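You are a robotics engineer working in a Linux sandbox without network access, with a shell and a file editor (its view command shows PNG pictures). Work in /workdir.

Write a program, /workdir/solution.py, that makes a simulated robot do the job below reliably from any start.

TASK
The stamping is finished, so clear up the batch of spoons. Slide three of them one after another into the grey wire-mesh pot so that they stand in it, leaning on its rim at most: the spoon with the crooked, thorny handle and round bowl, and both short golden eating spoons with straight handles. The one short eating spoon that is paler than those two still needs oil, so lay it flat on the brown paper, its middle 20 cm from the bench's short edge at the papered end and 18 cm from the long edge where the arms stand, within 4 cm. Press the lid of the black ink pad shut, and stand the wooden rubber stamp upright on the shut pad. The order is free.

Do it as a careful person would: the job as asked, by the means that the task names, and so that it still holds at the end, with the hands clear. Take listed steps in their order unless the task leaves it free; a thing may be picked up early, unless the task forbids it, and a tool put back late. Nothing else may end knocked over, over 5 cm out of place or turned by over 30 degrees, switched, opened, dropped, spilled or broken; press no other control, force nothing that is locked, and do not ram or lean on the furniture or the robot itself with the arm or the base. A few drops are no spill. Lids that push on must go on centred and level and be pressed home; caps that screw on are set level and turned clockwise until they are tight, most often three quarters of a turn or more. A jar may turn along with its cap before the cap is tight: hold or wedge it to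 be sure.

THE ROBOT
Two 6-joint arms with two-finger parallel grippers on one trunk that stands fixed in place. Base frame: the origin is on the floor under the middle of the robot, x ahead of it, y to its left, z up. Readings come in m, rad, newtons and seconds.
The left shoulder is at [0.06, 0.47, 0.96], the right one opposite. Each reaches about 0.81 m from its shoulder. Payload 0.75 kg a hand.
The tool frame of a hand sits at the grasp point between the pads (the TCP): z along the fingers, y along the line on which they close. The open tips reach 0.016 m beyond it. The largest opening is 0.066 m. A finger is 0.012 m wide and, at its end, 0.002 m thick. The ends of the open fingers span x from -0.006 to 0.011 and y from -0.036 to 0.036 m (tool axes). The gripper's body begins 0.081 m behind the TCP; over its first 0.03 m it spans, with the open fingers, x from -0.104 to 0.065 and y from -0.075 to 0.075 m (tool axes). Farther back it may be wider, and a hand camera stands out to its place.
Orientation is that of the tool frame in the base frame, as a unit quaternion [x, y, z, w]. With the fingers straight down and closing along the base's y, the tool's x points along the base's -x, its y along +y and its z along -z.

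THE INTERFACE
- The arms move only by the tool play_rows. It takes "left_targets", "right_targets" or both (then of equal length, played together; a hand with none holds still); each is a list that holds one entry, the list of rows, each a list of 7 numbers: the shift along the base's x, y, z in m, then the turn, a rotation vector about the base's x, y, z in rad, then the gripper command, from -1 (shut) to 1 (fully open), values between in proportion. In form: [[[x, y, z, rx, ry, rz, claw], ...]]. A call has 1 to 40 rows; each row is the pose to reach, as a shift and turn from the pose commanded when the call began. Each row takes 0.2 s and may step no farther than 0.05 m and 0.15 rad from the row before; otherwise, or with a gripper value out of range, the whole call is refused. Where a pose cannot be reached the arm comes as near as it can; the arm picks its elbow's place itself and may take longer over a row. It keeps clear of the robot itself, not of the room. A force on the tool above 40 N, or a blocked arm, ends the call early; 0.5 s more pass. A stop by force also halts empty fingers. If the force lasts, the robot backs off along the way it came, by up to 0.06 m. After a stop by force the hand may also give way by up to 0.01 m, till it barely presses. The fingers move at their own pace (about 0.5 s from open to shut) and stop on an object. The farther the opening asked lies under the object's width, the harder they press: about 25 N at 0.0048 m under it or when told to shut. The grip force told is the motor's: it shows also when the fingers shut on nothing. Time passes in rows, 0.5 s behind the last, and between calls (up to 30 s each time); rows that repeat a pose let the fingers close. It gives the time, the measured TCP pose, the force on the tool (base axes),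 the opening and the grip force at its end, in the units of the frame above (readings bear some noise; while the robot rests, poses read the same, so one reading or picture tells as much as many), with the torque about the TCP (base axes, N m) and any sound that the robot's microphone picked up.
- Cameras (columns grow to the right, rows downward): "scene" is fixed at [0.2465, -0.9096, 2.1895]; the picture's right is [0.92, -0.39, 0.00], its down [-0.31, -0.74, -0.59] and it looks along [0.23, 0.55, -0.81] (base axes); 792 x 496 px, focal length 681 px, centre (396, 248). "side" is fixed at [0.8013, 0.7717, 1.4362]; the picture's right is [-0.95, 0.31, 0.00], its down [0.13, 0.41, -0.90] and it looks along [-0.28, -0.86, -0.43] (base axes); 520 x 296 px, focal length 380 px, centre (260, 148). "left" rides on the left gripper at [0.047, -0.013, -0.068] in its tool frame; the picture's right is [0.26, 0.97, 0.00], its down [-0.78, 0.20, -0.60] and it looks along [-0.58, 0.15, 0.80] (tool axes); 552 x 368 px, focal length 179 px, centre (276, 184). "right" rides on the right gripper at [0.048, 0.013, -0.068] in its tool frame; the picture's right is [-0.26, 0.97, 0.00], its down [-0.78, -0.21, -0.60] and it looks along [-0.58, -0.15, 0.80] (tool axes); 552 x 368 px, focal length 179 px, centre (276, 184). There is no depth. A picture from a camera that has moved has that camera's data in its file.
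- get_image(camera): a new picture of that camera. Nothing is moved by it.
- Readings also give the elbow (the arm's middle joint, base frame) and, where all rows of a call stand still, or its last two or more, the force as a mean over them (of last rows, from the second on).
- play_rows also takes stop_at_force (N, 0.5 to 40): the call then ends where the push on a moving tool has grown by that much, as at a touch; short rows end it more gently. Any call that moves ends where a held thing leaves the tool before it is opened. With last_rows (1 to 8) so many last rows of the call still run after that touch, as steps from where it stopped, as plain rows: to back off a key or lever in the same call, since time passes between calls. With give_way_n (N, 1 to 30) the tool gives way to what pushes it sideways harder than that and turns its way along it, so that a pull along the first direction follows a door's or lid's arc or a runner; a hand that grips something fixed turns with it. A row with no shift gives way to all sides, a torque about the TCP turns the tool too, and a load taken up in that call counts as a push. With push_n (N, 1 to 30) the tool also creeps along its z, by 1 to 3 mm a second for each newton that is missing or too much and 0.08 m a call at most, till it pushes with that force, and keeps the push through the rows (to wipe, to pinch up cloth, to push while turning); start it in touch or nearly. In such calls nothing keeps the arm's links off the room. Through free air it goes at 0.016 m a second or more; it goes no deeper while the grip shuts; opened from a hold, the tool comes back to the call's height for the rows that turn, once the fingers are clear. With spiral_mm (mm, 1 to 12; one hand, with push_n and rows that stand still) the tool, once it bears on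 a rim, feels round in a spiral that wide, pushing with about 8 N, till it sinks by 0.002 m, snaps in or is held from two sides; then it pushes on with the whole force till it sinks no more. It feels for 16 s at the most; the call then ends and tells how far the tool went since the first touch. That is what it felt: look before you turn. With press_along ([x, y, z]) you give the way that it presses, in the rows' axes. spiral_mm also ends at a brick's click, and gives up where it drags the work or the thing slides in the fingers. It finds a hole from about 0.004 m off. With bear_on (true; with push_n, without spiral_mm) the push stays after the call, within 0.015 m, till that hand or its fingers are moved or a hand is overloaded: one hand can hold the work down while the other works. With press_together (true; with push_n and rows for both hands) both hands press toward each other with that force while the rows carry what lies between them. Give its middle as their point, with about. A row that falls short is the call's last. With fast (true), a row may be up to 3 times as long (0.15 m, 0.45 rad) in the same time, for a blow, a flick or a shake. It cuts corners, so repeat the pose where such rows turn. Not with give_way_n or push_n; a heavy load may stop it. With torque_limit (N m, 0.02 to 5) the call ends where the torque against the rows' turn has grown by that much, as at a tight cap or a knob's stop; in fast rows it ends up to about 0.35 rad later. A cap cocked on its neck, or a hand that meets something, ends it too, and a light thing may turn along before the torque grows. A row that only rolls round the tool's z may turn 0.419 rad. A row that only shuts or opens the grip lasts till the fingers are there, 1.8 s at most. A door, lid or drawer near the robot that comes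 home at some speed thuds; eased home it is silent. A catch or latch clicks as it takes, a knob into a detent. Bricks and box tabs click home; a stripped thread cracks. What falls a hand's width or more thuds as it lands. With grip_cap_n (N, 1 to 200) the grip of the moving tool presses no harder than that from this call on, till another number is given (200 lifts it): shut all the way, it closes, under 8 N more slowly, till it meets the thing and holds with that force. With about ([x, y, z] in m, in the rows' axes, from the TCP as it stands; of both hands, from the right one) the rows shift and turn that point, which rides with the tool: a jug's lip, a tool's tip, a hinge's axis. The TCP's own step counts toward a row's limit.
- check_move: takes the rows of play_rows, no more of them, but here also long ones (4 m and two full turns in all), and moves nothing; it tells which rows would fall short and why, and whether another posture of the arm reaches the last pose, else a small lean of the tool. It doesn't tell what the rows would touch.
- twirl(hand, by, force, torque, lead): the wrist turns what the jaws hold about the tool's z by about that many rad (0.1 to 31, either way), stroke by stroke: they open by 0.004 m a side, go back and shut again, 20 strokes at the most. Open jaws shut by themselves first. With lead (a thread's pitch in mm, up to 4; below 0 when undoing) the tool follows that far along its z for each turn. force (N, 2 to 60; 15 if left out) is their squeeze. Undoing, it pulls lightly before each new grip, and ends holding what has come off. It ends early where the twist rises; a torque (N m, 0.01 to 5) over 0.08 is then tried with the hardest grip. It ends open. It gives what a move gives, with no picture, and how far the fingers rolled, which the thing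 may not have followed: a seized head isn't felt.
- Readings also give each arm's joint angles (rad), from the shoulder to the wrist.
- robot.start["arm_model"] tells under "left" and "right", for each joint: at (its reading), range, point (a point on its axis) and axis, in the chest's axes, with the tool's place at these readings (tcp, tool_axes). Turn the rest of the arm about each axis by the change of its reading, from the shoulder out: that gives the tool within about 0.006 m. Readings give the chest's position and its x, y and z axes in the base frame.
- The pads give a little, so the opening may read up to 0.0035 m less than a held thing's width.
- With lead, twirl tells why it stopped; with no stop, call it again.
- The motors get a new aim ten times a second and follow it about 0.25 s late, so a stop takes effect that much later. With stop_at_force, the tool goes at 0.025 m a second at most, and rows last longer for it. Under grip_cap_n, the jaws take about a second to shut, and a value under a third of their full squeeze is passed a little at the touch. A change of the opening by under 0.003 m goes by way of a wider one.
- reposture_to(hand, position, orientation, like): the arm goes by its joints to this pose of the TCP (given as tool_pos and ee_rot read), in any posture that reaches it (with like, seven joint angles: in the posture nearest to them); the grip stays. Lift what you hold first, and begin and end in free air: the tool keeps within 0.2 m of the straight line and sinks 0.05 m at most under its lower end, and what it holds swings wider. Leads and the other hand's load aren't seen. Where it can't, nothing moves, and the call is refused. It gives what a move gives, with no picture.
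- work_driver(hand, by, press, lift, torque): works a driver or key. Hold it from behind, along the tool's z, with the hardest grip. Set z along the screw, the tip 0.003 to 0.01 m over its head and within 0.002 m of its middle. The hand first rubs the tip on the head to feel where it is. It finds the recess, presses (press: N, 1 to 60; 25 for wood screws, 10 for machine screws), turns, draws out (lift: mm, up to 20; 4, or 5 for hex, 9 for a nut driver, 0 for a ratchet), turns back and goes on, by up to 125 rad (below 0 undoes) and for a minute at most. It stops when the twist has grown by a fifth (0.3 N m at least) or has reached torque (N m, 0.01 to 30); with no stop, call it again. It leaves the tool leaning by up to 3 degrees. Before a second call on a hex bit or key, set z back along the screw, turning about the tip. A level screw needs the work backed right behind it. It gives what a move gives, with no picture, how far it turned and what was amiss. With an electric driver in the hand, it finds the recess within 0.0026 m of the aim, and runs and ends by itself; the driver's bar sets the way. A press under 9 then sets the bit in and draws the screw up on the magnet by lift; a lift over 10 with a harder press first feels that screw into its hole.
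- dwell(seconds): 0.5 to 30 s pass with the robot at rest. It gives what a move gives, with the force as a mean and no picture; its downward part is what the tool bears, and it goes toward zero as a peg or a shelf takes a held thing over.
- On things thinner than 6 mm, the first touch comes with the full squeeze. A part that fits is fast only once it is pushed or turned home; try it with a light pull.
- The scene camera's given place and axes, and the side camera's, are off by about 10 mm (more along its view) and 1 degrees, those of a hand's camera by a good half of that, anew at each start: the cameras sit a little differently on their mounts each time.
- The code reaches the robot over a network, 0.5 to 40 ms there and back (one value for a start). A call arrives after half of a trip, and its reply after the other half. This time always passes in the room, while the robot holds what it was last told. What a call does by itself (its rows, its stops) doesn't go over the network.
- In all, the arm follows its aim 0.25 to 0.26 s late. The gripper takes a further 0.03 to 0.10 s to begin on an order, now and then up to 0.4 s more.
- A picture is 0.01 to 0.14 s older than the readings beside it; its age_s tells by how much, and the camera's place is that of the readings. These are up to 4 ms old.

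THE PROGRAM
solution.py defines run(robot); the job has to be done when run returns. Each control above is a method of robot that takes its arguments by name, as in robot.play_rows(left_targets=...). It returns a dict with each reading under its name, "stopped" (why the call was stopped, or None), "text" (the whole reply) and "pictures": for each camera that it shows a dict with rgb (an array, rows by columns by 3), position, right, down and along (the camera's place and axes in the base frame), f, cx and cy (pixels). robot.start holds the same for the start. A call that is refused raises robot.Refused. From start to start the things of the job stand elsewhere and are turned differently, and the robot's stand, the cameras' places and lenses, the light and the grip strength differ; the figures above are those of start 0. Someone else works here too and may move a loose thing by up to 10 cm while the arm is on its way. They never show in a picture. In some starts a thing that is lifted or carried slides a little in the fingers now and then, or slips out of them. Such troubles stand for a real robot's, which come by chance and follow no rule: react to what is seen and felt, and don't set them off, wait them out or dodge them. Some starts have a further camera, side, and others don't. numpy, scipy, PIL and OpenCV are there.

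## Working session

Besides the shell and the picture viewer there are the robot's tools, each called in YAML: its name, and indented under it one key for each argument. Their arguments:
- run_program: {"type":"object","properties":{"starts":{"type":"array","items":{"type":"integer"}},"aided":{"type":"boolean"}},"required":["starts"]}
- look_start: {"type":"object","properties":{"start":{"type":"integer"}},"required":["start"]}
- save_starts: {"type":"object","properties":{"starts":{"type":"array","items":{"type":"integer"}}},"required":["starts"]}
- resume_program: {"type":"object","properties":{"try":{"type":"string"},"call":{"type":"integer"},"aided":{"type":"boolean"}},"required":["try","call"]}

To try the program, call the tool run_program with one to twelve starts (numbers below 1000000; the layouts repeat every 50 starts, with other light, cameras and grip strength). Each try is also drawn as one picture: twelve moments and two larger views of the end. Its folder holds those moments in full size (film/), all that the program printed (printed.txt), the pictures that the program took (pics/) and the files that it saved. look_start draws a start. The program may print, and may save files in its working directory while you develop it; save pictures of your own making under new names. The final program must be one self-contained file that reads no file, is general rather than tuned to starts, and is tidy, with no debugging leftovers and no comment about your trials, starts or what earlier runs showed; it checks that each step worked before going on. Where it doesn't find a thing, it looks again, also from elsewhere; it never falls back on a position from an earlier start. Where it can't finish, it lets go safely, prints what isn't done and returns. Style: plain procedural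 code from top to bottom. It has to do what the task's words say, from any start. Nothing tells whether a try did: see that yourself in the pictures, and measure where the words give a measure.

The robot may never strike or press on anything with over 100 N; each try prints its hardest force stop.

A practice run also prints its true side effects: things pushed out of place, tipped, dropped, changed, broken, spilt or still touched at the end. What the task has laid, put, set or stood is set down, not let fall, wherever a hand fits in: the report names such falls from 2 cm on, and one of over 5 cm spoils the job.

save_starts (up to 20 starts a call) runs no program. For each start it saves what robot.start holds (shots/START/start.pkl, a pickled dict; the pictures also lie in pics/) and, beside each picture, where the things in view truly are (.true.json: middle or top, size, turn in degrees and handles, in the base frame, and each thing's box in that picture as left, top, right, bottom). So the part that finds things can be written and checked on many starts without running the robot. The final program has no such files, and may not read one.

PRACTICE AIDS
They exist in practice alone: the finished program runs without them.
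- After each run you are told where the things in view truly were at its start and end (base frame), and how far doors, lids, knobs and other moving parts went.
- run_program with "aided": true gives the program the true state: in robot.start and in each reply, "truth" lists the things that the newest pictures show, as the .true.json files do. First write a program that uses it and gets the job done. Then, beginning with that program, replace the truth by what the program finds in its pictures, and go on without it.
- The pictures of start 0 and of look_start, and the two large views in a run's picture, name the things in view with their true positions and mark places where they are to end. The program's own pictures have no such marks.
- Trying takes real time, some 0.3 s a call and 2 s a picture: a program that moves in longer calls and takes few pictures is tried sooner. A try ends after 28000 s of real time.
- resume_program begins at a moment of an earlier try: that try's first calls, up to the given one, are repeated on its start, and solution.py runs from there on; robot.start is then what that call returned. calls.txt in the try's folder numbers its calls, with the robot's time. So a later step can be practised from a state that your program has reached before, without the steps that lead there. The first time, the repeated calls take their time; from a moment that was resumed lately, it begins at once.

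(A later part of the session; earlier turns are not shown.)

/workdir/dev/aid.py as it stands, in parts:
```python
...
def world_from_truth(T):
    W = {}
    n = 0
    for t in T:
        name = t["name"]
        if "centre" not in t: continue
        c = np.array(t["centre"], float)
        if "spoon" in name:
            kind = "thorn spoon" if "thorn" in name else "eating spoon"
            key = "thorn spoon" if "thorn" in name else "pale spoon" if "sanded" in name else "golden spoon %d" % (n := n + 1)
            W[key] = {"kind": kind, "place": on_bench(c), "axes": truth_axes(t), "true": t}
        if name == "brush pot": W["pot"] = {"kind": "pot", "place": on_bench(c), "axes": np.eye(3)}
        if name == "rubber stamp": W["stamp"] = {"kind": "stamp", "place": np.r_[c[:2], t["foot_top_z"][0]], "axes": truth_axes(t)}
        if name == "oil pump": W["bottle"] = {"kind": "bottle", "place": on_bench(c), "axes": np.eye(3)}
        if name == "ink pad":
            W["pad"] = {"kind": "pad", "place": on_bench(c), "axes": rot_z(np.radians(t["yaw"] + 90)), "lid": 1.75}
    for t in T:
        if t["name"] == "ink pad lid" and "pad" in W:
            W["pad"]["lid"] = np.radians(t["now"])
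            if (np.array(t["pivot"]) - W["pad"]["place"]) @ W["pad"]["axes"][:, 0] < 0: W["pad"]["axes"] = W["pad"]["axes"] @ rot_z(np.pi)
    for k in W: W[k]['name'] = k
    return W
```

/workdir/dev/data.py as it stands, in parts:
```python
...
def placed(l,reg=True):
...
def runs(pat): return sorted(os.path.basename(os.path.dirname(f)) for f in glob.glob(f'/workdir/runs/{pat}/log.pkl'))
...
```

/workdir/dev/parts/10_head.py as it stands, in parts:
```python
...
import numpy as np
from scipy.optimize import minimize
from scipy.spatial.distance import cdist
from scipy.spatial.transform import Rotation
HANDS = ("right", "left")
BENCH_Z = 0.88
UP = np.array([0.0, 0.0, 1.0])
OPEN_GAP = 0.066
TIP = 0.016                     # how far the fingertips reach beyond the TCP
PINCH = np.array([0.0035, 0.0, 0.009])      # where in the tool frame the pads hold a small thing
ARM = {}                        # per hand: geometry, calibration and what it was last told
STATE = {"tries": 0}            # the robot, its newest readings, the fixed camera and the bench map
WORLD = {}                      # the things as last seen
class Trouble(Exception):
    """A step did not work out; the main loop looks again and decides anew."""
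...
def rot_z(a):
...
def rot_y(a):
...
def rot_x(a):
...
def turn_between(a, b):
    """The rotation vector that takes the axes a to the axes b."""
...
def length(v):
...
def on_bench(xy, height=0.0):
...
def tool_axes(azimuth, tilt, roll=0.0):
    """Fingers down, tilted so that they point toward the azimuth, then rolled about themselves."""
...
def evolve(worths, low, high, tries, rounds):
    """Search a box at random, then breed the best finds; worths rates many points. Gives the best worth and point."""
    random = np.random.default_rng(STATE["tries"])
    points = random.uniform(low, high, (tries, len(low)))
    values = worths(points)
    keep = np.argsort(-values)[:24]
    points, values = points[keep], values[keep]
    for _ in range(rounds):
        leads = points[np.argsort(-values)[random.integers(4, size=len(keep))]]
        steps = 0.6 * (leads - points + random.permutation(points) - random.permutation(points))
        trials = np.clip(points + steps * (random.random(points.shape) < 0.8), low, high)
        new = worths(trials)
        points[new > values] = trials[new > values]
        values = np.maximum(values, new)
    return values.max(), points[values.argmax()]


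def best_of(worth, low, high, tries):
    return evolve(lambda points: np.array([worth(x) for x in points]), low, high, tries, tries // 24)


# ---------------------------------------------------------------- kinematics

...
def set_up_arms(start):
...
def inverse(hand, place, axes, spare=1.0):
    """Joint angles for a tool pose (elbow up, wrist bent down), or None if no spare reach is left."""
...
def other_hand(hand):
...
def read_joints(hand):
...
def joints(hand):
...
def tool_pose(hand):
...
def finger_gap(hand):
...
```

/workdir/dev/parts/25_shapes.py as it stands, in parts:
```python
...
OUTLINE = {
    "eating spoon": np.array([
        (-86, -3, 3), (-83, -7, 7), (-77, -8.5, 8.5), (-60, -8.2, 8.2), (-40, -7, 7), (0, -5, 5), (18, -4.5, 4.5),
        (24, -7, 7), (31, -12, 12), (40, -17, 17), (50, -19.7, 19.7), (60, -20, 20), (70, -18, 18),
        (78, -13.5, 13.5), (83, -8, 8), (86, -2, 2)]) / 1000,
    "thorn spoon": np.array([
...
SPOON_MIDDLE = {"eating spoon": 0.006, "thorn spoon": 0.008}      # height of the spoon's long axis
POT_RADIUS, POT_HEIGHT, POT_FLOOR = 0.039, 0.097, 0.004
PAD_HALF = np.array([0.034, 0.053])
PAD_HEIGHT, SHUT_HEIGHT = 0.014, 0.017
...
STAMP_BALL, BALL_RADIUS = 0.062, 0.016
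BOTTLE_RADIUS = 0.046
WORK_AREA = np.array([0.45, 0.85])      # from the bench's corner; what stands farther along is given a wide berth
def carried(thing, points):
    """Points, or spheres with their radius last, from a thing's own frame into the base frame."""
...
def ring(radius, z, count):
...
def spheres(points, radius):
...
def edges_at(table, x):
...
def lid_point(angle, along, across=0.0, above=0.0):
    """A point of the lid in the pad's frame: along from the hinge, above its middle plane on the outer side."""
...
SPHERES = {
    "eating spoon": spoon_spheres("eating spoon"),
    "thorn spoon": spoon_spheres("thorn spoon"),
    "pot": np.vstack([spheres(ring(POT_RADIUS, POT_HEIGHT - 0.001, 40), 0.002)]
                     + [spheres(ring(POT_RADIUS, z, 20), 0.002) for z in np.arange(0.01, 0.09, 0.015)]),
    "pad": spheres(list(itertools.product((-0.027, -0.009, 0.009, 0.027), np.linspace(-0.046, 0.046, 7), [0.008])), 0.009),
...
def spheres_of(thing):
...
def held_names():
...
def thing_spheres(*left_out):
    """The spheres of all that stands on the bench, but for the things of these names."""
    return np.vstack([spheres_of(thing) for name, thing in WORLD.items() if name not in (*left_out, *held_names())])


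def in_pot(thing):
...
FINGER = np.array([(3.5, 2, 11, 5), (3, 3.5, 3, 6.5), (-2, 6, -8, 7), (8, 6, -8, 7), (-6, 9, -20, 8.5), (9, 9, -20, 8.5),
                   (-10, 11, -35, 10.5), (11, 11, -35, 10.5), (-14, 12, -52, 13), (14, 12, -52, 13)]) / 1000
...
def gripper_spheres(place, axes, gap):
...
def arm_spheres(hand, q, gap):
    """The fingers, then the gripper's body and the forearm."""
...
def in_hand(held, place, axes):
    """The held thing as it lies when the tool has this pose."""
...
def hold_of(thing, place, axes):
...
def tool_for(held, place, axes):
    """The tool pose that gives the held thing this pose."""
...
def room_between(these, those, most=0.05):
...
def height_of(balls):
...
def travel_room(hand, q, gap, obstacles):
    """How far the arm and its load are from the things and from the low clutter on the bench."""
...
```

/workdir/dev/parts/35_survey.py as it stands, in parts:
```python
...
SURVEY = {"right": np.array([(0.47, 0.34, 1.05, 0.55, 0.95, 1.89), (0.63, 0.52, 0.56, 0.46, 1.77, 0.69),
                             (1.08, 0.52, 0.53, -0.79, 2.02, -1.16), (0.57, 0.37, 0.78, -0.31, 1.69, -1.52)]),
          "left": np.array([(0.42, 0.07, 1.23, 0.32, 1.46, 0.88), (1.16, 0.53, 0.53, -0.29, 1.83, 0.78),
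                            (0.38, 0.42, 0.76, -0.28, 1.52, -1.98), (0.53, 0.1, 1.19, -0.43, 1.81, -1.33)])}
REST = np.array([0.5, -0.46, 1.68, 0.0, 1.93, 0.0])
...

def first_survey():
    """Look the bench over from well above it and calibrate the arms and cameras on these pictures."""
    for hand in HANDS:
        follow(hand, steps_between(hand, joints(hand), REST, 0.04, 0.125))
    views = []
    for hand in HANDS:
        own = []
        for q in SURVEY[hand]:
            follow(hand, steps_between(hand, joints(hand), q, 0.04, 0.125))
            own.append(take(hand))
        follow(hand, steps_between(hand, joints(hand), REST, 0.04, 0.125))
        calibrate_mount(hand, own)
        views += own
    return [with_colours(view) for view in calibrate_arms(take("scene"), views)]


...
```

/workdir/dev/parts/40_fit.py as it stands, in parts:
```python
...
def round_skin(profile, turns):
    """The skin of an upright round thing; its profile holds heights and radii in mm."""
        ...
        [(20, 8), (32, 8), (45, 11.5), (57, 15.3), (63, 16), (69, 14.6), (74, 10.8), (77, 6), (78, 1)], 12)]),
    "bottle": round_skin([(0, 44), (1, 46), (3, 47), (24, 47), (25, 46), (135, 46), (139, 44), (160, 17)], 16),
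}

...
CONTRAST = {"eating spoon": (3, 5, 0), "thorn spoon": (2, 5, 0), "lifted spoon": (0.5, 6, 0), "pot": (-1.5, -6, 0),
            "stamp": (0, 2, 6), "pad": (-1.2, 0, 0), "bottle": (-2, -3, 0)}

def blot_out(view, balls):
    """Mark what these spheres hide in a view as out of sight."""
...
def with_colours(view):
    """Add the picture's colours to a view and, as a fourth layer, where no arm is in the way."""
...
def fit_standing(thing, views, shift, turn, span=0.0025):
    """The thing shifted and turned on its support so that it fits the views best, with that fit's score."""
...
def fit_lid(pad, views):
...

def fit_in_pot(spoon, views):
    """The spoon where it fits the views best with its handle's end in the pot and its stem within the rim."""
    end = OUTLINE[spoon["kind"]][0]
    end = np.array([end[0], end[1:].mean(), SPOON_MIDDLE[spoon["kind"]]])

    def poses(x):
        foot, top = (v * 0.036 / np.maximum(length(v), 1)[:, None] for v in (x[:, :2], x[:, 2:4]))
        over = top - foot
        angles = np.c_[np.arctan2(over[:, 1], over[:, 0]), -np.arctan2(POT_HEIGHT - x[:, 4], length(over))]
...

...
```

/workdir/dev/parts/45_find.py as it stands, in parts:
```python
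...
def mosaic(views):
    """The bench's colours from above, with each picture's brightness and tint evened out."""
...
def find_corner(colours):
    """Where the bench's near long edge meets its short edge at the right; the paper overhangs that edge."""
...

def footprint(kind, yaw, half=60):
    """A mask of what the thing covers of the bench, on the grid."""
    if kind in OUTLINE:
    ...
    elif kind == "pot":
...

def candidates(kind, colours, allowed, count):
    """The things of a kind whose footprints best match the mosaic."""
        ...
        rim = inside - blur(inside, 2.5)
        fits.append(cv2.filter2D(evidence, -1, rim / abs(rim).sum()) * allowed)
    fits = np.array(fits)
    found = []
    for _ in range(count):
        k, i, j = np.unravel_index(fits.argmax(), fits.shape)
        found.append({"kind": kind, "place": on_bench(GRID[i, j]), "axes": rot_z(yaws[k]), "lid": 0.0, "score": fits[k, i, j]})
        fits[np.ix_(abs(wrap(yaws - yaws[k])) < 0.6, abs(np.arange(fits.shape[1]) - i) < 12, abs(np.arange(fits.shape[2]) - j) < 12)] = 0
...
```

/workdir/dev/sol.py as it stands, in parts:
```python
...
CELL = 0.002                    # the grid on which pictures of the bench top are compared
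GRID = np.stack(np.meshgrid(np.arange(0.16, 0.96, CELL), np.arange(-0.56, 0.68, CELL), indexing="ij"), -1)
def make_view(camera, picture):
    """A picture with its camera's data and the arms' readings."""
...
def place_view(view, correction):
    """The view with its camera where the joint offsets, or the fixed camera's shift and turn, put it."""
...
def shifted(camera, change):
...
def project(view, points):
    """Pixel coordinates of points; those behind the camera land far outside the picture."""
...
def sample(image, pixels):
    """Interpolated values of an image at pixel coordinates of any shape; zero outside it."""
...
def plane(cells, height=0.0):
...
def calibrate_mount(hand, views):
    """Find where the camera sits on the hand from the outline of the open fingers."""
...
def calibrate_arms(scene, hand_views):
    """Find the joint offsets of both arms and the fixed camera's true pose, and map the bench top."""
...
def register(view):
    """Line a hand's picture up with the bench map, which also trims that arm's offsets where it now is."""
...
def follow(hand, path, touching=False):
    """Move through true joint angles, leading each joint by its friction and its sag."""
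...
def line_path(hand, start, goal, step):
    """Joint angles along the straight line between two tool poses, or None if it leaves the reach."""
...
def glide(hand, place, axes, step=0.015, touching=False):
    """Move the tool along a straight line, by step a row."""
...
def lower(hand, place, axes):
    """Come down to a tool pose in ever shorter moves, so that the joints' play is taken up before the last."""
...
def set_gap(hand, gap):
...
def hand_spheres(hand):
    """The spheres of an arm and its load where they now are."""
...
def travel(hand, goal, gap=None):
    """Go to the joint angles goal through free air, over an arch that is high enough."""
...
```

```bash
cd /workdir/dev; cat > /tmp/e.py <<'EOF'
f='parts/10_head.py'; s=open(f).read()
s=s.replace('from scipy.optimize import minimize\n','')
s=s.replace('''STATE = {"tries": 0}            # the robot, its newest readings, the fixed camera and the bench map''','''STATE = {"troubles": 0, "doubts": []}       # also the robot, its newest readings, the fixed camera and the bench map''')
s=s.replace('STATE["tries"]','STATE["troubles"]')
open(f,'w').write(s)

f='parts/25_shapes.py'; s=open(f).read()
s=s.replace('''    return np.vstack([spheres_of(thing) for name, thing in WORLD.items() if name not in (*left_out, *held_names())])
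''','''    standing = [spheres_of(thing) for name, thing in WORLD.items() if name not in (*left_out, *held_names())]
    return np.vstack(standing + [np.zeros((0, 4))])
''')
open(f,'w').write(s)

f='parts/35_survey.py'; s=open(f).read()
s=s[:s.index('def first_survey')]+'''def placed(view):
    """The view with its camera's calibrated pose and its colours."""
    return with_colours(register(view) if view["camera"] in HANDS else place_view(view, STATE["scene fix"]))


def look(camera):
    return placed(take(camera))


def move_to(hand, goal):
    travel(hand, goal, None if ARM[hand]["held"] else OPEN_GAP)


def rest(*hands):
    for hand in hands:
        if abs(joints(hand) - REST).max() > 0.1:
            move_to(hand, REST)


def survey():
    """Look the bench over from well above it, from other places after each trouble; the first pictures calibrate."""
    random = np.random.default_rng(STATE["troubles"])
    rest(*HANDS)
    views = []
    for hand in HANDS:
        for q in SURVEY[hand]:
            q = q + min(STATE["troubles"], 1) * random.uniform(-1, 1, 6) * (0.12, 0, 0, 0, 0, 0.4)
            if travel_room(hand, q, OPEN_GAP, thing_spheres()) > 0.02:
                move_to(hand, q)
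                views.append(take(hand))
        rest(hand)
    scene = take("scene")
    if "map" in STATE:
        return [placed(view) for view in [scene] + views]
    for hand in HANDS:
        calibrate_mount(hand, [view for view in views if view["camera"] == hand])
    return [with_colours(view) for view in calibrate_arms(scene, views)]


'''
open(f,'w').write(s)

f='parts/40_fit.py'; s=open(f).read()
s=s.replace('''    "bottle": round_skin([(0, 44), (1, 46), (3, 47), (24, 47), (25, 46), (135, 46), (139, 44), (160, 17)], 16),
''','').replace(''', "bottle": (-2, -3, 0)}''','}')
s=s.replace('''def fit_in_pot(spoon, views):
    """The spoon where it fits the views best with its handle's end in the pot and its stem within the rim."""
''','''def fit_in_pot(spoon, views):
    """The spoon where it fits the views best with its handle's end in the pot and its stem within the rim."""
    for other in WORLD.values():
        if in_pot(other) and other["name"] != spoon["name"]:
            views = [blot_out(view, spheres_of(other)) for view in views]
''')
open(f,'w').write(s)

f='parts/45_find.py'; s=open(f).read()
s=s[:s.index('def footprint')]+'''def in_work_area(points):
    return (abs(points[..., :2] - STATE["corner"] - WORK_AREA / 2) < WORK_AREA / 2 + 0.01).all(-1)


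def find_bottle(views):
    """Where the tall oil bottle stands, by its black foot between its grey body and the bench."""
    places = plane(GRID[::2, ::2])[in_work_area(GRID[::2, ::2])]
    outward = ring(1, 0, 24)
    votes = np.zeros(len(places))
    for view in views:
        rays = view["place"] - places
        facing = np.maximum(rays @ outward.T / length(rays)[:, None] - 0.25, 0)
        bench, foot, body = (sample(view["colours"], project(view, places[:, None] + radius * outward + height * UP))
                             for radius, height in np.array([(0.009, 0), (0.001, 0.012), (0, 0.033)]) + (BOTTLE_RADIUS, 0))
        clear = bench[..., 3] * foot[..., 3] * body[..., 3] > 0.99
        votes += (facing * clear * np.tanh(2 * (np.minimum(bench, body) - foot)[..., 0])).sum(1)
    return places[votes.argmax()]


'''+s[s.index('def footprint'):]
s=s.replace('def candidates(kind, colours, allowed, count):','def candidates(kind, colours, count):')
s=s.replace('/ abs(rim).sum()) * allowed)','/ abs(rim).sum()))').replace('    fits = np.array(fits)\n','    fits = np.array(fits) * in_work_area(GRID)\n')
s=s.replace(''', "lid": 0.0, "score": fits[k, i, j]})''','})')
s=s.rstrip()+'''


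KINDS = {"pad": "pad", "golden spoon": "eating spoon", "other golden spoon": "eating spoon", "thorn spoon": "thorn spoon",
         "pale spoon": "eating spoon", "stamp": "stamp", "pot": "pot"}
LEAST_SCORE = {"pad": 0.2, "pot": 0.2, "stamp": 0.35, "thorn spoon": 0.42, "eating spoon": 0.42, "lifted": 0.3}


def on_pad(place):
    return "pad" in WORLD and (abs((place - WORLD["pad"]["place"]) @ WORLD["pad"]["axes"])[:2] < PAD_HALF).all()


def ways_to_lie(guess, views):
    """A candidate in each of the ways in which its kind may rest, roughly fitted."""
    def tipped(turn, shift):
        return dict(guess, place=carried(guess, shift), axes=guess["axes"] @ turn)

    if guess["kind"] == "pad":
        ways = [dict(guess, lid=0.0)] + [dict(tipped(rot_z(a), (0, 0, 0)), lid=1.75) for a in (0, np.pi)]
        return [fit_lid(fit_standing(way, views, 0.03, 0.3, 0.004), views) for way in ways]
    if guess["kind"] == "stamp":
        ways = [tipped(np.eye(3), (0, 0, SHUT_HEIGHT * on_pad(guess["place"])))]
        fallen = [tipped(rot_z(a) @ rot_x(1.5), rot_z(a) @ (0, 0.03, 0.012)) for a in np.arange(4) * np.pi / 2]
        return ways + [fit_standing(way, views, 0.03, 0.8, 0.004) for way in fallen if "stamp" in WORLD]
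    if guess["kind"] == "thorn spoon" and "thorn spoon" in WORLD:
        return [guess, fit_standing(tipped(rot_x(np.pi), (0, 0, 0.017)), views, 0.02, 0.2, 0.004)]
    return [guess]


def search(kind, colours, views, taken):
    """The things of a kind that lie or stand in the work area apart from those taken, the clearest first."""
    guesses = [way for guess in candidates(kind, colours, {"eating spoon": 12, "pad": 3}.get(kind, 6))
               for way in ways_to_lie(guess, views)]
    guesses += [thing for thing in WORLD.values() if thing["kind"] == kind and not in_pot(thing)]
    found = []
    for fit in sorted((fit_standing(guess, views, 0.012, 0.12) for guess in guesses), key=lambda fit: -fit["score"]):
        own = spheres_of(fit)
        shared = [(cdist(own[:, :3], spheres_of(other)[:, :3]).min(1) < 0.012).mean() for other in found + taken]
        if fit["score"] > LEAST_SCORE[kind] and max(shared, default=0) < 0.5:
            found.append(fit)
    return found


def yellowness(spoon, colours):
    points = carried(spoon, SPHERES[spoon["kind"]])
    return np.median(sample(colours, (points[:, 1::-1] - GRID[0, 0, ::-1]) / CELL + 0.5)[:, 1])


def note(name, fit):
    WORLD.setdefault(name, {}).update(fit, name=name, seen=True)


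def seen(*names):
    return all(name in WORLD and WORLD[name]["seen"] for name in names)


def find_things(views):
    """Find all things anew. Those not found count as unseen, but are still steered clear of."""
    colours = mosaic(views)
    if "mosaic" not in STATE:
        STATE["mosaic"], STATE["corner"] = colours, find_corner(colours)
        note("clutter", {"kind": "clutter", "place": on_bench(STATE["corner"]), "axes": np.eye(3)})
        note("bottle", {"kind": "bottle", "place": find_bottle(views), "axes": np.eye(3)})
    sought = [name for name in KINDS if name not in held_names()]
    for name in set(sought) & set(WORLD):
        WORLD[name]["seen"] = False

    found, taken = {}, [WORLD["bottle"]]
    for name in ("pad", "pot", "stamp", "thorn spoon"):
        found[name] = search(name, colours, views, taken)[:1] if name in sought else []
        taken += found[name]
        if found[name] and "spoon" not in name:
            note(name, found[name][0])
    eating = search("eating spoon", colours, views, taken)
    if "palest golden" not in STATE and len(eating) >= 3:
        STATE["palest golden"] = np.mean(sorted(yellowness(spoon, colours) for spoon in eating[:3])[:2])
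    if "palest golden" in STATE:
        found["pale spoon"] = [spoon for spoon in eating if yellowness(spoon, colours) < STATE["palest golden"]]
        found["golden spoon"] = [spoon for spoon in eating if yellowness(spoon, colours) >= STATE["palest golden"]]

    spoons = [name for name in sought if "spoon" in name]
    for name in sorted(spoons, key=lambda name: in_pot(WORLD[name]) if name in WORLD else False):
        lying = found.get(name.replace("other ", ""), [])
        if lying and (name not in WORLD or not in_pot(WORLD[name]) or lying[0]["score"] > 0.55):
            note(name, lying.pop(0))
        elif name in WORLD and name != "pale spoon" and seen("pot"):
            fit = fit_in_pot(WORLD[name], views)
            if fit["score"] > LEAST_SCORE["lifted"]:
                note(name, fit)


def confirm(thing, fit, least, views):
    """Take a fit over if it is clear; else keep its pictures for the next search."""
    if fit["score"] < least:
        STATE["doubts"] += views
        raise Trouble("the %s is not seen where it should be" % thing["name"])
    thing.update(fit)


def refind(thing, views):
    """Fit a standing thing anew near where it was; what stands in the pot goes with it."""
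    before = thing["place"]
    confirm(thing, fit_standing(thing, views, 0.025, 0.3), LEAST_SCORE[thing["kind"]], views)
    for spoon in WORLD.values():
        if thing["kind"] == "pot" and in_pot(spoon):
            spoon["place"] = spoon["place"] + thing["place"] - before


def refind_held(hand, views):
    """See how the held thing now sits in the fingers."""
    steady, slid = fit_in_hand(hand, views, 0.2), fit_in_hand(hand, views, 1.0)
    fit = slid if slid["score"] > steady["score"] + 0.05 else steady
    if fit["score"] < LEAST_SCORE["lifted"]:
        raise Trouble("the %s is not seen in the %s hand" % (fit["name"], hand))
    ARM[hand]["held"].update(hold_of(fit, *tool_pose(hand)), thing=WORLD[fit["name"]])


def refind_in_pot(spoon, views):
    """Check that the spoon stands in the pot, and see how the others in there have shifted."""
    confirm(spoon, fit_in_pot(spoon, views), LEAST_SCORE["lifted"], views)
    for other in WORLD.values():
        if in_pot(other) and other is not spoon:
            fit = fit_in_pot(other, views)
            if fit["score"] > LEAST_SCORE["lifted"]:
                other.update(fit)


'''
open(f,'w').write(s)
EOF
python3 - < /tmp/e.py
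cat > parts/50_plan.py <<'EOF'
# ---------------------------------------------------------------- planning

# A plan is a dict: the thing's name, the hand, the choice of numbers that sets its poses, and the least room it leaves.
UNFIT = -1.0                    # the worth of a pose that cannot be reached
SPOON_GAP = 0.042               # the opening with which a spoon is approached
LETTING_GAP = {"eating spoon": 0.033, "thorn spoon": 0.026}
MOST_LEAN = {"eating spoon": 0.1, "thorn spoon": 0.3}      # leaning farther, the upper finger slides off the handle
NECK = 0.02                     # x of the place on a spoon where it is best held
HOVER = 0.07
OILING_SPOT = np.array([0.18, 0.20])        # from the bench's corner


def merit(room, enough=0.02):
    """Room to spare counts in full up to about enough, and hardly beyond."""
    return enough * np.tanh(room / enough) if room > 0 else 2 * room


def best_choice(rate, low, high, tries):
    """The best worth, room and choice within a box; rate gives a choice's worth and room."""
    x = evolve(lambda points: np.array([rate(x)[0] for x in points]), low, high, tries, tries // 24)[1]
    return (*rate(x), x)


def best_plan(thing, rate, low, high, tries):
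    options = {hand: best_choice(lambda x: rate(hand, x), low, high, tries) for hand in HANDS}
    hand = max(HANDS, key=lambda hand: options[hand][0])
    return {"name": thing["name"], "hand": hand, "room": options[hand][1], "choice": options[hand][2]}


def room_along(hand, poses, gap, obstacles):
    """The least room of the arm over tool poses that it passes in one go; UNFIT if it cannot."""
    path = []
    for place, axes in poses:
        path.append(inverse(hand, place, axes))
        if path[-1] is None or abs(path[-1] - path[0]).max() > 1.2:
            return UNFIT
    balls = np.array([arm_spheres(hand, q, gap) for q in path])
    body = balls[:, 2 * len(FINGER):].reshape(-1, 4)
    return min(room_between(balls.reshape(-1, 4), obstacles), 0.4 * height_of(body))


def raised(pose, height):
    return pose[0] + height * UP, pose[1]


def backed_off(pose):
    return pose[0] - 0.045 * pose[1][:, 2] + 0.015 * UP, pose[1]


def room_down_to(hand, pose, gap, obstacles):
    return room_along(hand, [raised(pose, height) for height in (0, 0.03, HOVER)], gap, obstacles)


def off_bench(place, axes):
    """The tool pose, raised as far as it takes to keep the fingertips just off the bench and the paper."""
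    tips = place + np.array(list(itertools.product((-0.001, 0.0085), (-0.014, 0.014), [TIP]))) @ axes.T
    return place + max(BENCH_Z + 0.003 - tips[:, 2].min(), 0) * UP, axes


def spoon_grasp(spoon, flip, pitch, lean, skew=0.0, x=NECK):
    """A tool pose across a lying spoon's handle at x; pitch points the fingers toward the handle's end."""
    before, y, after = np.mean(edges_at(OUTLINE[spoon["kind"]], x + np.array([-0.016, 0, 0.016])), 0)
    along = spoon["axes"] @ (0.032, after - before, 0)
    axes = rot_z(np.arctan2(along[1], along[0]) + skew) @ rot_x(lean) @ rot_y(np.pi + pitch) @ rot_z(np.pi * (flip > 0))
    pinch = carried(spoon, (x, y, SPOON_MIDDLE[spoon["kind"]]))
    return off_bench(pinch - axes @ PINCH - 0.01 * UP, axes)


def spoon_in_pot(kind, azimuth, lean, spin, out, aside, lift=0.0):
    """The pose of a spoon that leans toward the azimuth; its handle's end is out and aside from the pot's middle."""
    axes = rot_z(azimuth) @ rot_y(lean - np.pi / 2) @ rot_x(spin)
    foot = WORLD["pot"]["place"] + rot_z(azimuth) @ (out, aside, POT_FLOOR + lift)
    end = OUTLINE[kind][0]
    return foot - axes @ (end[0], end[1:].mean(), SPOON_MIDDLE[kind]), axes


def way_into_pot(held, azimuth, lean, spin, out, aside, lift):
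    """Tool poses from above the pot down to where the spoon is let go."""
    way = []
    for share in (1.0, 0.75, 0.5, 0.25, 0.0):
        foot = np.array([out, aside]) * (1 - 0.6 * share)
        height = lift + share * (POT_HEIGHT + 0.015 - lift)
        way.append(tool_for(held, *spoon_in_pot(held["thing"]["kind"], azimuth, lean, spin, *foot, height)))
    return way


POT_CHOICES = [-np.pi, 0.13, -1.1, -0.028, -0.016, 0.003], [np.pi, 0.6, 1.1, 0.018, 0.016, 0.014]


def rate_potting(hand, held, choice, obstacles):
    """Besides room, this favours a spoon set down near the wall and leaning away, so that the next can follow."""
    azimuth, lean, spin, out, _, lift = choice
    way = way_into_pot(held, *choice)
    room = room_along(hand, way[::2] + [backed_off(way[-1])], LETTING_GAP[held["thing"]["kind"]], obstacles)
    if room == UNFIT:
        return UNFIT, UNFIT
    spoon = np.array([spheres_of(in_hand(held, *pose)) for pose in way])
    entering = room_between(spoon[:3].reshape(-1, 4), obstacles)
    inside = room_between(spoon[3:].reshape(-1, 4), obstacles)
    return (1.5 * merit(room, 0.012) + merit(entering) + merit(inside, 0.006) + 0.35 * out - 0.4 * lift
            + 0.005 * np.cos(azimuth) - 0.003 * spin ** 2 + 0.02 * min(lean, 0.2)), min(room, entering + 0.005)


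def laid(held, spot, yaw):
    """The tool pose that sets the held thing down at a spot as it was picked up, but turned by yaw."""
    thing = held["thing"]
    return off_bench(*tool_for(held, np.r_[spot, thing["place"][2] + 0.001], rot_z(yaw) @ thing["axes"]))


def rate_laying(hand, held, spot, yaw, obstacles):
    pose = laid(held, spot, yaw)
    room = room_down_to(hand, pose, SPOON_GAP, obstacles)
    free = room_between(spheres_of(in_hand(held, *pose)), obstacles)
    return merit(room) + 1.5 * merit(free), min(room, free)


OILING_CHOICES = [-0.015, -0.015, -np.pi], [0.015, 0.015, np.pi]


def rate_oiling(hand, held, choice, obstacles):
    worth, room = rate_laying(hand, held, STATE["corner"] + OILING_SPOT + choice[:2], choice[2], obstacles)
    return worth - 0.4 * length(choice[:2]), room


ASIDE_CHOICES = [-0.15, -0.15, -np.pi, -1, -1], [0.15, 0.15, np.pi, 1, 1]


def rate_aside(hand, held, choice, obstacles):
    """A free spot near the front of the bench is sought, where either hand can take a spoon by its neck."""
    spot = held["thing"]["place"][:2] + choice[:2]
    worth, room = rate_laying(hand, held, spot, choice[2], obstacles)
    thing = in_hand(held, *laid(held, spot, choice[2]))
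    extent = spheres_of(thing)[:, :2] - STATE["corner"]
    beyond = max(0.02 - extent.min(), (extent - (0.3, WORK_AREA[1])).max(), 0)
    if thing["kind"] in OUTLINE:
        grasp = spoon_grasp(thing, choice[3], 0.4, 0)
        worth += merit(max(room_down_to(HANDS[int(choice[4] > 0)], grasp, SPOON_GAP, obstacles), -0.05), 0.03)
    return worth - beyond - 0.03 * length(choice[:2]) - 0.001 * abs(choice[2]), room - beyond


def plan_spoon(spoon):
    """The hand and grasp that suit both picking a spoon up and what is then done with it."""
    obstacles = thing_spheres(spoon["name"])
    rate_end, (low, high) = (rate_oiling, OILING_CHOICES) if spoon["name"] == "pale spoon" else (rate_potting, POT_CHOICES)

    def rate(hand, x):
        grasp = spoon_grasp(spoon, *x[:3])
        room = room_down_to(hand, grasp, SPOON_GAP, obstacles)
        if room < -0.01:
            return 2 * UNFIT + room, room
        worth, end_room = rate_end(hand, hold_of(spoon, *grasp), x[3:], obstacles)
        return worth + 1.5 * merit(room) - 0.06 * x[2] ** 2 - 0.01 * x[1] ** 2, min(room, end_room)

    lean = MOST_LEAN[spoon["kind"]]
    plan = best_plan(spoon, rate, [-1, -0.5, -lean] + low, [1, 0.75, lean] + high, 1200)
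    return dict(plan, choice=plan["choice"][:3])


def plan_shift(spoon):
    """Any grasp along the handle, if need be askew, with which an awkwardly lying spoon can be moved aside."""
    obstacles = thing_spheres(spoon["name"])

    def rate(hand, x):
        room = room_down_to(hand, spoon_grasp(spoon, *x), SPOON_GAP, obstacles)
        return merit(room, 0.012) - 0.02 * x[2] ** 2 - 0.003 * x[1] ** 2 - 0.012 * x[3] ** 2 - 0.5 * (x[4] - NECK) ** 2, room

    lean, end = MOST_LEAN[spoon["kind"]] + 0.08, OUTLINE[spoon["kind"]][0, 0] + 0.018
    return dict(best_plan(spoon, rate, [-1, -0.9, -lean, -0.7, end], [1, 0.9, lean, 0.7, NECK], 1500), aside=True)


def way_of_lid(pad, across, azimuth, tilt, roll):
    """Tool poses that bring the shut fingertips down behind the lid and then along its arc onto the pad."""
    axes = tool_axes(azimuth, tilt, roll)
    points = [lid_point(pad["lid"], 0.056, across, 0.026)]
    points += [lid_point(angle, 0.056, across, 0.003 + 0.003 * np.sin(angle)) for angle in np.linspace(pad["lid"], 0, 8)]
    way = [(carried(pad, point) - axes @ (PINCH[0], 0, TIP), axes) for point in points]
    return [raised(way[0], 0.06)] + way


def plan_lid(pad):
    everything, others = thing_spheres(), thing_spheres("pad")

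    def rate(hand, x):
        way = way_of_lid(pad, *x)
        behind = room_along(hand, [way[0], raised(way[1], 0.02), way[1]], 0, everything)
        if behind == UNFIT:
            return 2 * UNFIT, UNFIT
        pushing = room_along(hand, way[1::2], 0, others)
        return merit(behind) + merit(pushing) - 0.02 * x[2] ** 2 - 3 * x[0] ** 2, min(behind, pushing)

    return best_plan(pad, rate, [-0.04, -np.pi, 0, -np.pi], [0.04, np.pi, 0.7, np.pi], 600)


def stamp_grasp(stamp, azimuth, tilt, roll):
    axes = tool_axes(azimuth, tilt, roll)
    return off_bench(carried(stamp, (0, 0, STAMP_BALL)) - axes @ (0.003, 0, 0.003), axes)


def stamp_on_pad(held, yaw):
    return tool_for(held, carried(WORLD["pad"], (0, 0, SHUT_HEIGHT)), rot_z(yaw))


def rate_standing(hand, held, choice, obstacles):
    pose = stamp_on_pad(held, choice[0])
    room = room_down_to(hand, pose, OPEN_GAP, obstacles)
    return merit(room) - 0.002 * abs(inverse(hand, *pose) - joints(hand)).max() if room > UNFIT else UNFIT, room


def plan_stamp(stamp):
    obstacles = thing_spheres("stamp")

    def rate(hand, x):
        grasp = stamp_grasp(stamp, *x[:3])
        closing = grasp[1][:, 1]
        room = room_down_to(hand, grasp, OPEN_GAP, obstacles)
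        end_room = room_down_to(hand, stamp_on_pad(hold_of(stamp, *grasp), x[3]), OPEN_GAP, obstacles)
        askew = closing[2] ** 2 + (closing @ stamp["axes"][:, 2]) ** 2
        return merit(room) + merit(end_room) - 0.02 * x[1] ** 2 - 0.1 * askew, min(room, end_room)

    plan = best_plan(stamp, rate, [-np.pi, 0, -np.pi, -np.pi], [np.pi, 0.9, np.pi, np.pi], 900)
    return dict(plan, choice=plan["choice"][:3])


SIGHT = np.array([-np.sin(0.3), 0.0, np.cos(0.3)])     # the line of sight, in tool axes, that is clearest of the fingers


def viewpoint(hand, target, steep, distance, busy=()):
    """Joint angles from which the hand sees the target from about this elevation and distance, clear of busy spheres."""
    others = np.vstack([hand_spheres(other_hand(hand)), *busy]) + (0, 0, 0, 0.02)
    obstacles = np.vstack([thing_spheres(), others])
    blocking = others[length(others[:, :3] - target) > 0.1]

    def pose(x):
        axes = tool_axes(*x[:3])
        return target - x[3] * axes @ SIGHT - axes @ ARM[hand]["mount"][0], axes

    def rate(x):
        place, axes = pose(x)
        q = inverse(hand, place, axes)
        if q is None:
            return UNFIT, UNFIT
        sight = axes @ SIGHT
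        line = spheres(target - np.linspace(0.05, x[3], 12)[:, None] * sight, 0.02)
        room = travel_room(hand, q, OPEN_GAP, obstacles)
        return (3 * merit(room) + 0.5 * merit(room_between(line, blocking)) - 0.1 * abs(x[3] - distance)
                - 0.05 * (np.arcsin(-sight[2]) - steep) ** 2 - 0.002 * abs(q - joints(hand)).max()), room

    _, room, x = best_choice(rate, [-np.pi, 0, -np.pi, distance], [np.pi, 1.3, np.pi, 0.7], 480)
    return inverse(hand, *pose(x)) if room > 0.01 else REST


EOF
cat > parts/60_steps.py <<'EOF'
# ---------------------------------------------------------------- the steps of the job

AMPLE_ROOM, LEAST_ROOM = 0.006, -0.003


def approach(hand, thing, pose_for, gap):
    """Hover over the pose that the thing calls for, look at it again and give that pose anew."""
    rest(other_hand(hand))
    before = pose_for(thing)
    travel(hand, inverse(hand, *raised(before, HOVER), 0.0), gap)
    refind(thing, [look(hand)])
    pose = pose_for(thing)
    if length(pose[0] - before[0]) > 0.015 or length(turn_between(before[1], pose[1])) > 0.2:
        raise Trouble("the %s is no longer where it was" % thing["name"])
    STATE["doubts"] = []
    return pose


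def shut_lid(plan):
    hand, pad = plan["hand"], WORLD["pad"]
    approach(hand, pad, lambda _: raised(way_of_lid(pad, *plan["choice"])[0], -HOVER), OPEN_GAP / 2)
    way = way_of_lid(pad, *plan["choice"])
    ARM[hand]["grip"] = -1.0
    glide(hand, *way[0])
    glide(hand, *way[1])
    follow(hand, [q for a, b in zip(way[1:], way[2:]) for q in line_path(hand, a, b, 0.007) or []], touching=True)
    glide(hand, *raised(way[-1], -0.005), 0.003, touching=True)
    stands_over = (tool_pose(hand)[0] - way[-1][0])[2]
    glide(hand, *raised(way[-1], HOVER))
    set_gap(hand, OPEN_GAP)
    pad["lid"] = 0.0
    views = [look(hand)]
    refind(pad, views)
    pad.update(fit_lid(pad, views))
    if not is_done("pad") or stands_over > 0.012:
        raise Trouble("the lid has not shut")


def check_hold(hand):
    if finger_gap(hand) < 0.003:
        raise Trouble("the %s is not in the %s hand" % (ARM[hand]["held"]["thing"]["name"], hand))


def pick_up(plan):
    hand, thing = plan["hand"], WORLD[plan["name"]]
    grasp_at, gap = (stamp_grasp, OPEN_GAP) if thing["kind"] == "stamp" else (spoon_grasp, SPOON_GAP)
    grasp = approach(hand, thing, lambda _: grasp_at(thing, *plan["choice"]), gap)
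    lower(hand, *grasp)
    set_gap(hand, 0)
    ARM[hand]["held"] = dict(hold_of(thing, *tool_pose(hand)), aside=plan.get("aside"), troubles=STATE["troubles"])
    check_hold(hand)
    glide(hand, *raised(grasp, 0.045))
    check_hold(hand)


def let_go(hand, gap):
    check_hold(hand)
    held = ARM[hand]["held"]
    held["thing"].update(in_hand(held, *tool_pose(hand)))
    ARM[hand]["held"] = None
    set_gap(hand, gap)


def choose(hand, rate, choices, tries):
    """The best way to set the held thing down."""
    held, obstacles = ARM[hand]["held"], thing_spheres()
    _, room, choice = best_choice(lambda x: rate(hand, held, x, obstacles), *choices, tries)
    if room < LEAST_ROOM:
        raise Trouble("no way was found to set the %s down" % held["thing"]["name"])
    return choice


def line_up(hand, goal, height, way_for, rate, choices):
    """Bring the held thing over its goal while the other hand watches both; gives the tool's way down from there."""
    held, watcher = ARM[hand]["held"], other_hand(hand)
    for _ in range(5):
        rest(watcher)
        choice = choose(hand, rate, choices, 900)
        way = way_for(held, *choice)
        travel(hand, inverse(hand, *raised(way[0], 0.01), 0.0))
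        glide(hand, *way[0])
        check_hold(hand)
        busy = [gripper_spheres(*pose, OPEN_GAP) for pose in way + [backed_off(way[-1])]]
        move_to(watcher, viewpoint(watcher, goal["place"] + height * UP, 0.6, 0.2 + 0.8 * height, busy))
        views = [look(watcher), look(hand), look("scene")]
        refind_held(hand, views)
        hiding = spheres_of(in_hand(held, *tool_pose(hand)))
        refind(goal, [blot_out(view, hiding) for view in views])
        before, way = way[0], way_for(held, *choice)
        if length(way[0][0] - before[0]) < 0.015 and length(turn_between(way[0][1], before[1])) < 0.12:
            return way
    raise Trouble("the %s could not be lined up with the %s" % (held["thing"]["name"], goal["name"]))


def slide_into_pot(hand):
    spoon, pot, watcher = ARM[hand]["held"]["thing"], WORLD["pot"], other_hand(hand)
    way = line_up(hand, pot, 0.15, way_into_pot, rate_potting, POT_CHOICES)
    glide(hand, *way[0])
    for pose in way[1:]:
        glide(hand, *pose, 0.01, touching=True)
        if (tool_pose(hand)[0] - pose[0])[2] > 0.014:
            break
    if (tool_pose(hand)[0] - way[-1][0])[2] > 0.025:
        glide(hand, *way[0])
        raise Trouble("the %s caught on something in the pot" % spoon["name"])
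    let_go(hand, LETTING_GAP[spoon["kind"]])
    glide(hand, *backed_off(tool_pose(hand)))
    views = [look(watcher)]
    rest(watcher)
    move_to(hand, viewpoint(hand, pot["place"] + 0.08 * UP, np.pi / 2, 0.3))
    views += [look(hand), look("scene")]
    refind(pot, views)
    refind_in_pot(spoon, views)


def lay_down(hand, spot, yaw):
    thing = ARM[hand]["held"]["thing"]
    pose, resting = laid(ARM[hand]["held"], spot, yaw), dict(thing)
    travel(hand, inverse(hand, *raised(pose, 0.045), 0.0))
    check_hold(hand)
    look(hand)
    lower(hand, *pose)
    let_go(hand, OPEN_GAP if thing["kind"] == "stamp" else SPOON_GAP)
    thing.update(place=np.r_[spot, resting["place"][2]], axes=rot_z(yaw) @ resting["axes"])
    glide(hand, *raised(pose, HOVER))
    refind(thing, [look(hand)])


def lay_for_oiling(hand):
    choice = choose(hand, rate_oiling, OILING_CHOICES, 480)
    lay_down(hand, STATE["corner"] + OILING_SPOT + choice[:2], choice[2])


def put_aside(hand):
    choice = choose(hand, rate_aside, ASIDE_CHOICES, 1500)
    lay_down(hand, ARM[hand]["held"]["thing"]["place"][:2] + choice[:2], choice[2])


def way_onto_pad(held, yaw):
    return [raised(stamp_on_pad(held, yaw), height) for height in (0.035, 0)]


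def stand_on_pad(hand):
    stamp, pad = WORLD["stamp"], WORLD["pad"]
    pose = line_up(hand, pad, 0.06, way_onto_pad, rate_standing, ([-np.pi], [np.pi]))[-1]
    lower(hand, *raised(pose, 0.005))
    glide(hand, *raised(pose, -0.002), 0.004, touching=True)
    let_go(hand, OPEN_GAP)
    stamp.update(place=carried(pad, (0, 0, SHUT_HEIGHT)), axes=rot_z(np.arctan2(*stamp["axes"][1::-1, 0])))
    glide(hand, *raised(pose, HOVER))
    views = [look(other_hand(hand)), look(hand)]
    rest(other_hand(hand))
    refind(stamp, views)


def withdraw(hand):
    """After a trouble: note a load that is lost, and take a hand that is among the things out from there."""
    arm = ARM[hand]
    if arm["held"]:
        set_gap(hand, 0)
        if finger_gap(hand) < 0.003:
            arm["held"] = None
    if travel_room(hand, joints(hand), finger_gap(hand), thing_spheres()) < 0.01:
        pose = tool_pose(hand)
        follow(hand, line_path(hand, pose, raised(pose, 0.1) if arm["held"] else backed_off(pose), 0.015) or [])


EOF
cat > parts/70_main.py <<'EOF'
# ---------------------------------------------------------------- the job

GOALS = {"pad": "the ink pad is shut", "golden spoon": "one golden spoon stands in the pot",
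         "other golden spoon": "the other golden spoon stands in the pot", "thorn spoon": "the thorny spoon stands in the pot",
         "pale spoon": "the pale spoon lies at its place on the paper", "stamp": "the stamp stands on the shut pad"}
MOST_TROUBLES = 16


def is_done(name):
    if not seen(name) or name in held_names():
        return False
    thing = WORLD[name]
    if name == "pad":
        return thing["lid"] < 0.12
    if name == "stamp":
        return is_done("pad") and on_pad(thing["place"]) and thing["axes"][2, 2] > 0.99
    if name == "pale spoon":
        return length(thing["place"][:2] - STATE["corner"] - OILING_SPOT) < 0.03
    return seen("pot") and in_pot(thing)


def undone():
    return [name for name in GOALS if not is_done(name)]


def can_finish(name):
    """Whether the thing and the place where it goes are in sight and ready."""
    if name in ("pad", "pale spoon"):
        return seen(name)
    return seen(name) and (is_done("pad") if name == "stamp" else seen("pot"))


def plans(begun):
    """The plans for what may come next, best order first: what has been begun often already waits till last."""
    def turn_of(name):
        by_pot = length(WORLD[name]["place"] - WORLD["pot"]["place"]) if "golden" in name else 0
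        return begun.count(name) // 3, list(GOALS).index(name.replace("other ", "")) + by_pot

    for name in sorted(filter(can_finish, undone()), key=turn_of):
        yield {"pad": plan_lid, "stamp": plan_stamp}.get(name, plan_spoon)(WORLD[name])
        if "spoon" in name and begun.count(name) < 3:
            yield plan_shift(WORLD[name])


def begin_next(begun):
    """Carry out the first plan that leaves ample room, or else the least cramped."""
    cramped = []
    for plan in plans(begun):
        if plan["room"] >= AMPLE_ROOM:
            break
        cramped.append(plan)
    else:
        plan = max(cramped, key=lambda plan: plan["room"], default=None)
    if plan is None or plan["room"] < LEAST_ROOM:
        raise Trouble("what is left to do is out of sight or out of reach")
    begun.append(plan["name"])
    (shut_lid if plan["name"] == "pad" else pick_up)(plan)


def deliver(hand):
    """Take the held thing to its place; after repeated troubles, lay it aside for a fresh grasp."""
    held = ARM[hand]["held"]
    name = held["thing"]["name"]
    if held["aside"] or not can_finish(name) or STATE["troubles"] > held["troubles"] + 1:
        put_aside(hand)
    else:
        {"stamp": stand_on_pad, "pale spoon": lay_for_oiling}.get(name, slide_into_pot)(hand)


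def work():
    """Look, do what is left, and look again, until a survey shows that all is done."""
    begun = []
    while STATE["troubles"] < MOST_TROUBLES and len(begun) < 30:
        try:
            for hand in HANDS:
                withdraw(hand)
            find_things(survey() + STATE["doubts"][-6:])
            if not undone():
                return
            while undone() and len(begun) < 30:
                if not held_names():
                    begin_next(begun)
                for hand in HANDS:
                    if ARM[hand]["held"]:
                        deliver(hand)
        except (Trouble, STATE["robot"].Refused) as trouble:
            print("Looking again:", trouble)
            STATE["troubles"] += 1


def clear_hands():
    """Set down what a hand still holds and take both hands away from the bench."""
    for hand in HANDS * 3:
        try:
            withdraw(hand)
            if ARM[hand]["held"]:
                put_aside(hand)
            rest(hand)
        except (Trouble, STATE["robot"].Refused) as trouble:
            print("While clearing the hands:", trouble)
            STATE["troubles"] += 1


def run(robot):
    STATE["robot"], STATE["readings"] = robot, robot.start
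    set_up_arms(robot.start)
    work()
    clear_hands()
    for name in undone():
        print("Not done, or not seen to be done:", GOALS[name])
EOF
cat > devlog.py <<'EOF'


# ---- dev: logging
import pickle, copy, traceback, time
LOG, MOVES = [], []
_print = print
def print(*a):
    with open("out.txt", "a") as f: _print("t=%.0f" % STATE["readings"]["time_s"], *a, file=f)
    if str(a[0]).startswith(("Looking", "Not done", "While")): _print(*a)


def take(camera):
    r = STATE["robot"].get_image(camera=camera)
    v = make_view(camera, r["pictures"][camera])
    LOG.append({"view": v, "truth": r.get("truth"), "time": STATE["readings"]["time_s"], "offset": ARM[camera]["offset"].copy() if camera in HANDS else None,
                "joints": {h: read_joints(h) for h in HANDS}, "gaps": {h: finger_gap(h) for h in HANDS},
                "offsets": {h: ARM[h]["offset"].copy() for h in HANDS}, "world": copy.deepcopy(WORLD), "held": {h: copy.deepcopy(ARM[h]["held"]) for h in HANDS},
                "stack": [f.name for f in traceback.extract_stack()][-6:-1]})
    return v


TRUE = {"thorn spoon": "round thorn spoon", "pale spoon": "sanded eating spoon", "golden spoon": "finished eating spoon", "other golden spoon": "finished eating spoon", "pot": "brush pot", "pad": "ink pad", "stamp": "rubber stamp"}
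CEN = {'eating spoon': .006, 'thorn spoon': .009, 'stamp': .039, 'pot': .049, 'pad': .007}
def cmp(f, n):
    mid = carried(f, (0, 0, CEN[f['kind']]))
    c = [t for l in LOG[-n:] for t in l['truth'] or [] if t['name'] == TRUE[f['name']] and 'centre' in t]
    head = '%s %.2f' % (f['name'][:4], f['score'])
    if not c: return head + '?'
    t = min(c, key=lambda t: length(t['centre'] - mid))
    return head + '[%.0f %.0f %.0f' % tuple((mid - t['centre']) * 1000) + (' t%.0f/%d]' % (np.degrees(np.arccos(np.clip(f['axes'][2, 2], -1, 1))), t['tilt']) if t['tilt'] or f['axes'][2, 2] < .999 else ']')


_find_things, _confirm, _refind_held, _plans, _search, _fit_in_pot, _let_go, _choose, _run = find_things, confirm, refind_held, plans, search, fit_in_pot, let_go, choose, run
def find_things(views):
    _find_things(views)
    print("FOUND", *[cmp(t, 9) + ("" if t["seen"] else "UNSEEN") for k, t in WORLD.items() if k in TRUE], "lid", WORLD.get("pad", {}).get("lid"))
def search(kind, colours, views, taken):
    r = _search(kind, colours, views, taken)
    if len(r) > (3 if kind == "eating spoon" else 1): print("  many", kind, [(round(f["score"], 2), f["place"][:2].round(2).tolist()) for f in r])
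    return r
def confirm(thing, fit, least, views):
    print("  fit", cmp(fit, len(views)))
    _confirm(thing, fit, least, views)
def refind_held(hand, views):
    before = ARM[hand]["held"].copy()
    _refind_held(hand, views)
    f = in_hand(ARM[hand]["held"], *tool_pose(hand))
    print("  held", cmp(dict(f, score=HELD[-1]), 3), np.round(HELD[-2:], 2), "moved %.0f mm %.0f deg gap %.0f" % (1000 * length(before["place"] - ARM[hand]["held"]["place"]), np.degrees(length(turn_between(before["axes"], ARM[hand]["held"]["axes"]))), 1000 * finger_gap(hand)))
HELD = []
_fit_in_hand = fit_in_hand
def fit_in_hand(*a):
    f = _fit_in_hand(*a); HELD.append(f["score"]); return f
def plans(begun):
    for p in _plans(begun):
        print("PLAN", p["name"], p["hand"], "aside" if p.get("aside") else "", "room %.0f" % (1000 * p["room"]), np.round(p["choice"], 2))
        yield p
def fit_in_pot(spoon, views):
    f = _fit_in_pot(spoon, views); print("    inpot", cmp(f, len(views))); return f
def run(robot):
    try: _run(robot)
    finally: pickle.dump((LOG, ARM, {k: v for k, v in STATE.items() if k not in ("robot", "readings", "doubts")}), open("log.pkl", "wb"))
EOF
python3 - <<'EOF'
f='/workdir/dev/parts/10_head.py'; s=open(f).read()
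a=s.index('def best_of'); b=s.index('# ---------------------------------------------------------------- kinematics')
open(f,'w').write(s[:a]+s[b:])
f='/workdir/dev/aid.py'; s=open(f).read()
s=s.replace('''        if "spoon" in name:''','''        if name in ("round thorn spoon", "sanded eating spoon", "finished eating spoon"):''').replace('''"golden spoon %d" % (n := n + 1)''','''("other golden spoon", "golden spoon")[(n := n + 1) % 2]''')
s=s.replace('''"place": on_bench(c), "axes": np.eye(3)}
        if name == "ink pad"''','''"place": on_bench(c - (0.029, 0, 0)), "axes": np.eye(3)}
        if name == "ink pad"''').replace("W[k]['name'] = k","W[k].update(name=k, seen=True)")
open(f,'w').write(s)
EOF
./build.sh devlog.py
cat > t_find.py <<'EOF'
from data import *
import time,sys
for run in runs(sys.argv[1]):
    V,T=survey(run); W=S.world_from_truth(T); t0=time.time(); S.WORLD.clear()
    for k in ('mosaic','corner','palest golden'): S.STATE.pop(k,0)
    S.STATE['troubles']=0
    for h in S.HANDS: S.ARM[h]['held']=None
    S.find_things(V); out=[]
    for k,f in S.WORLD.items():
        c=[w for n,w in W.items() if n.replace('other ','')==k.replace('other ','')]
        if c:
            w=min(c,key=lambda w:S.length(w['place']-f['place']))
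            out.append('%s %.2f[%.0f %.0f %.0f]'%(k[:4],f.get('score',0),*(f['place']-w['place'])[:2]*1000,np.degrees(S.turn_between(w['axes'],f['axes'])[2])))
    print(run,*out,'lid %.2f %.0fs'%(S.WORLD['pad']['lid'],time.time()-t0),flush=True)
EOF
export OMP_NUM_THREADS=1 OPENBLAS_NUM_THREADS=1; (python3 t_find.py '013_start1*' > /tmp/o1 2>&1 &  python3 t_find.py '013_start[457]' > /tmp/o2 2>&1; wait); cat /tmp/o1 /tmp/o2
```

```text
013_start1 bott 0.00[6 8 0] pad 0.57[2 6 1] pot 0.37[4 7 -7] stam 0.63[3 6 -2] gold 0.83[8 7 1] othe 0.68[5 8 1] thor 0.63[6 9 1] pale 0.77[8 6 1] lid 1.75 50s
013_start10 bott 0.00[-1 0 0] pad 0.49[-6 5 1] pot 0.32[-4 3 2] stam 0.65[-5 3 178] gold 0.81[-2 2 1] othe 0.61[-5 5 1] thor 0.63[-3 6 1] pale 0.76[-1 1 1] lid 1.75 45s
013_start11 bott 0.00[9 4 0] pad 0.57[2 0 0] pot 0.38[2 -2 -1] stam 0.67[1 -0 3] gold 0.81[4 -5 1] othe 0.64[5 -1 -0] thor 0.63[4 -1 1] pale 0.76[4 -5 0] lid 1.75 52s
013_start4 bott 0.00[-2 4 0] pad 0.54[-5 4 0] pot 0.35[-5 0 7] stam 0.61[-7 4 -1] gold 0.81[-3 0 1] othe 0.70[-5 3 0] thor 0.62[-4 3 1] pale 0.77[-3 -0 1] lid 1.75 53s
013_start5 bott 0.00[3 8 0] pad 0.46[-3 7 0] pot 0.36[0 5 2] stam 0.64[-2 5 179] gold 0.83[1 4 1] othe 0.69[-0 5 0] thor 0.62[0 7 1] pale 0.74[1 4 0] lid 1.72 49s
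013_start7 bott 0.00[-4 6 0] pad 0.56[-5 3 1] pot 0.37[-0 3 1] stam 0.63[-3 3 -178] gold 0.80[4 2 1] othe 0.73[-1 5 1] thor 0.61[3 6 1] pale 0.75[5 2 1] lid 1.72 53s
```

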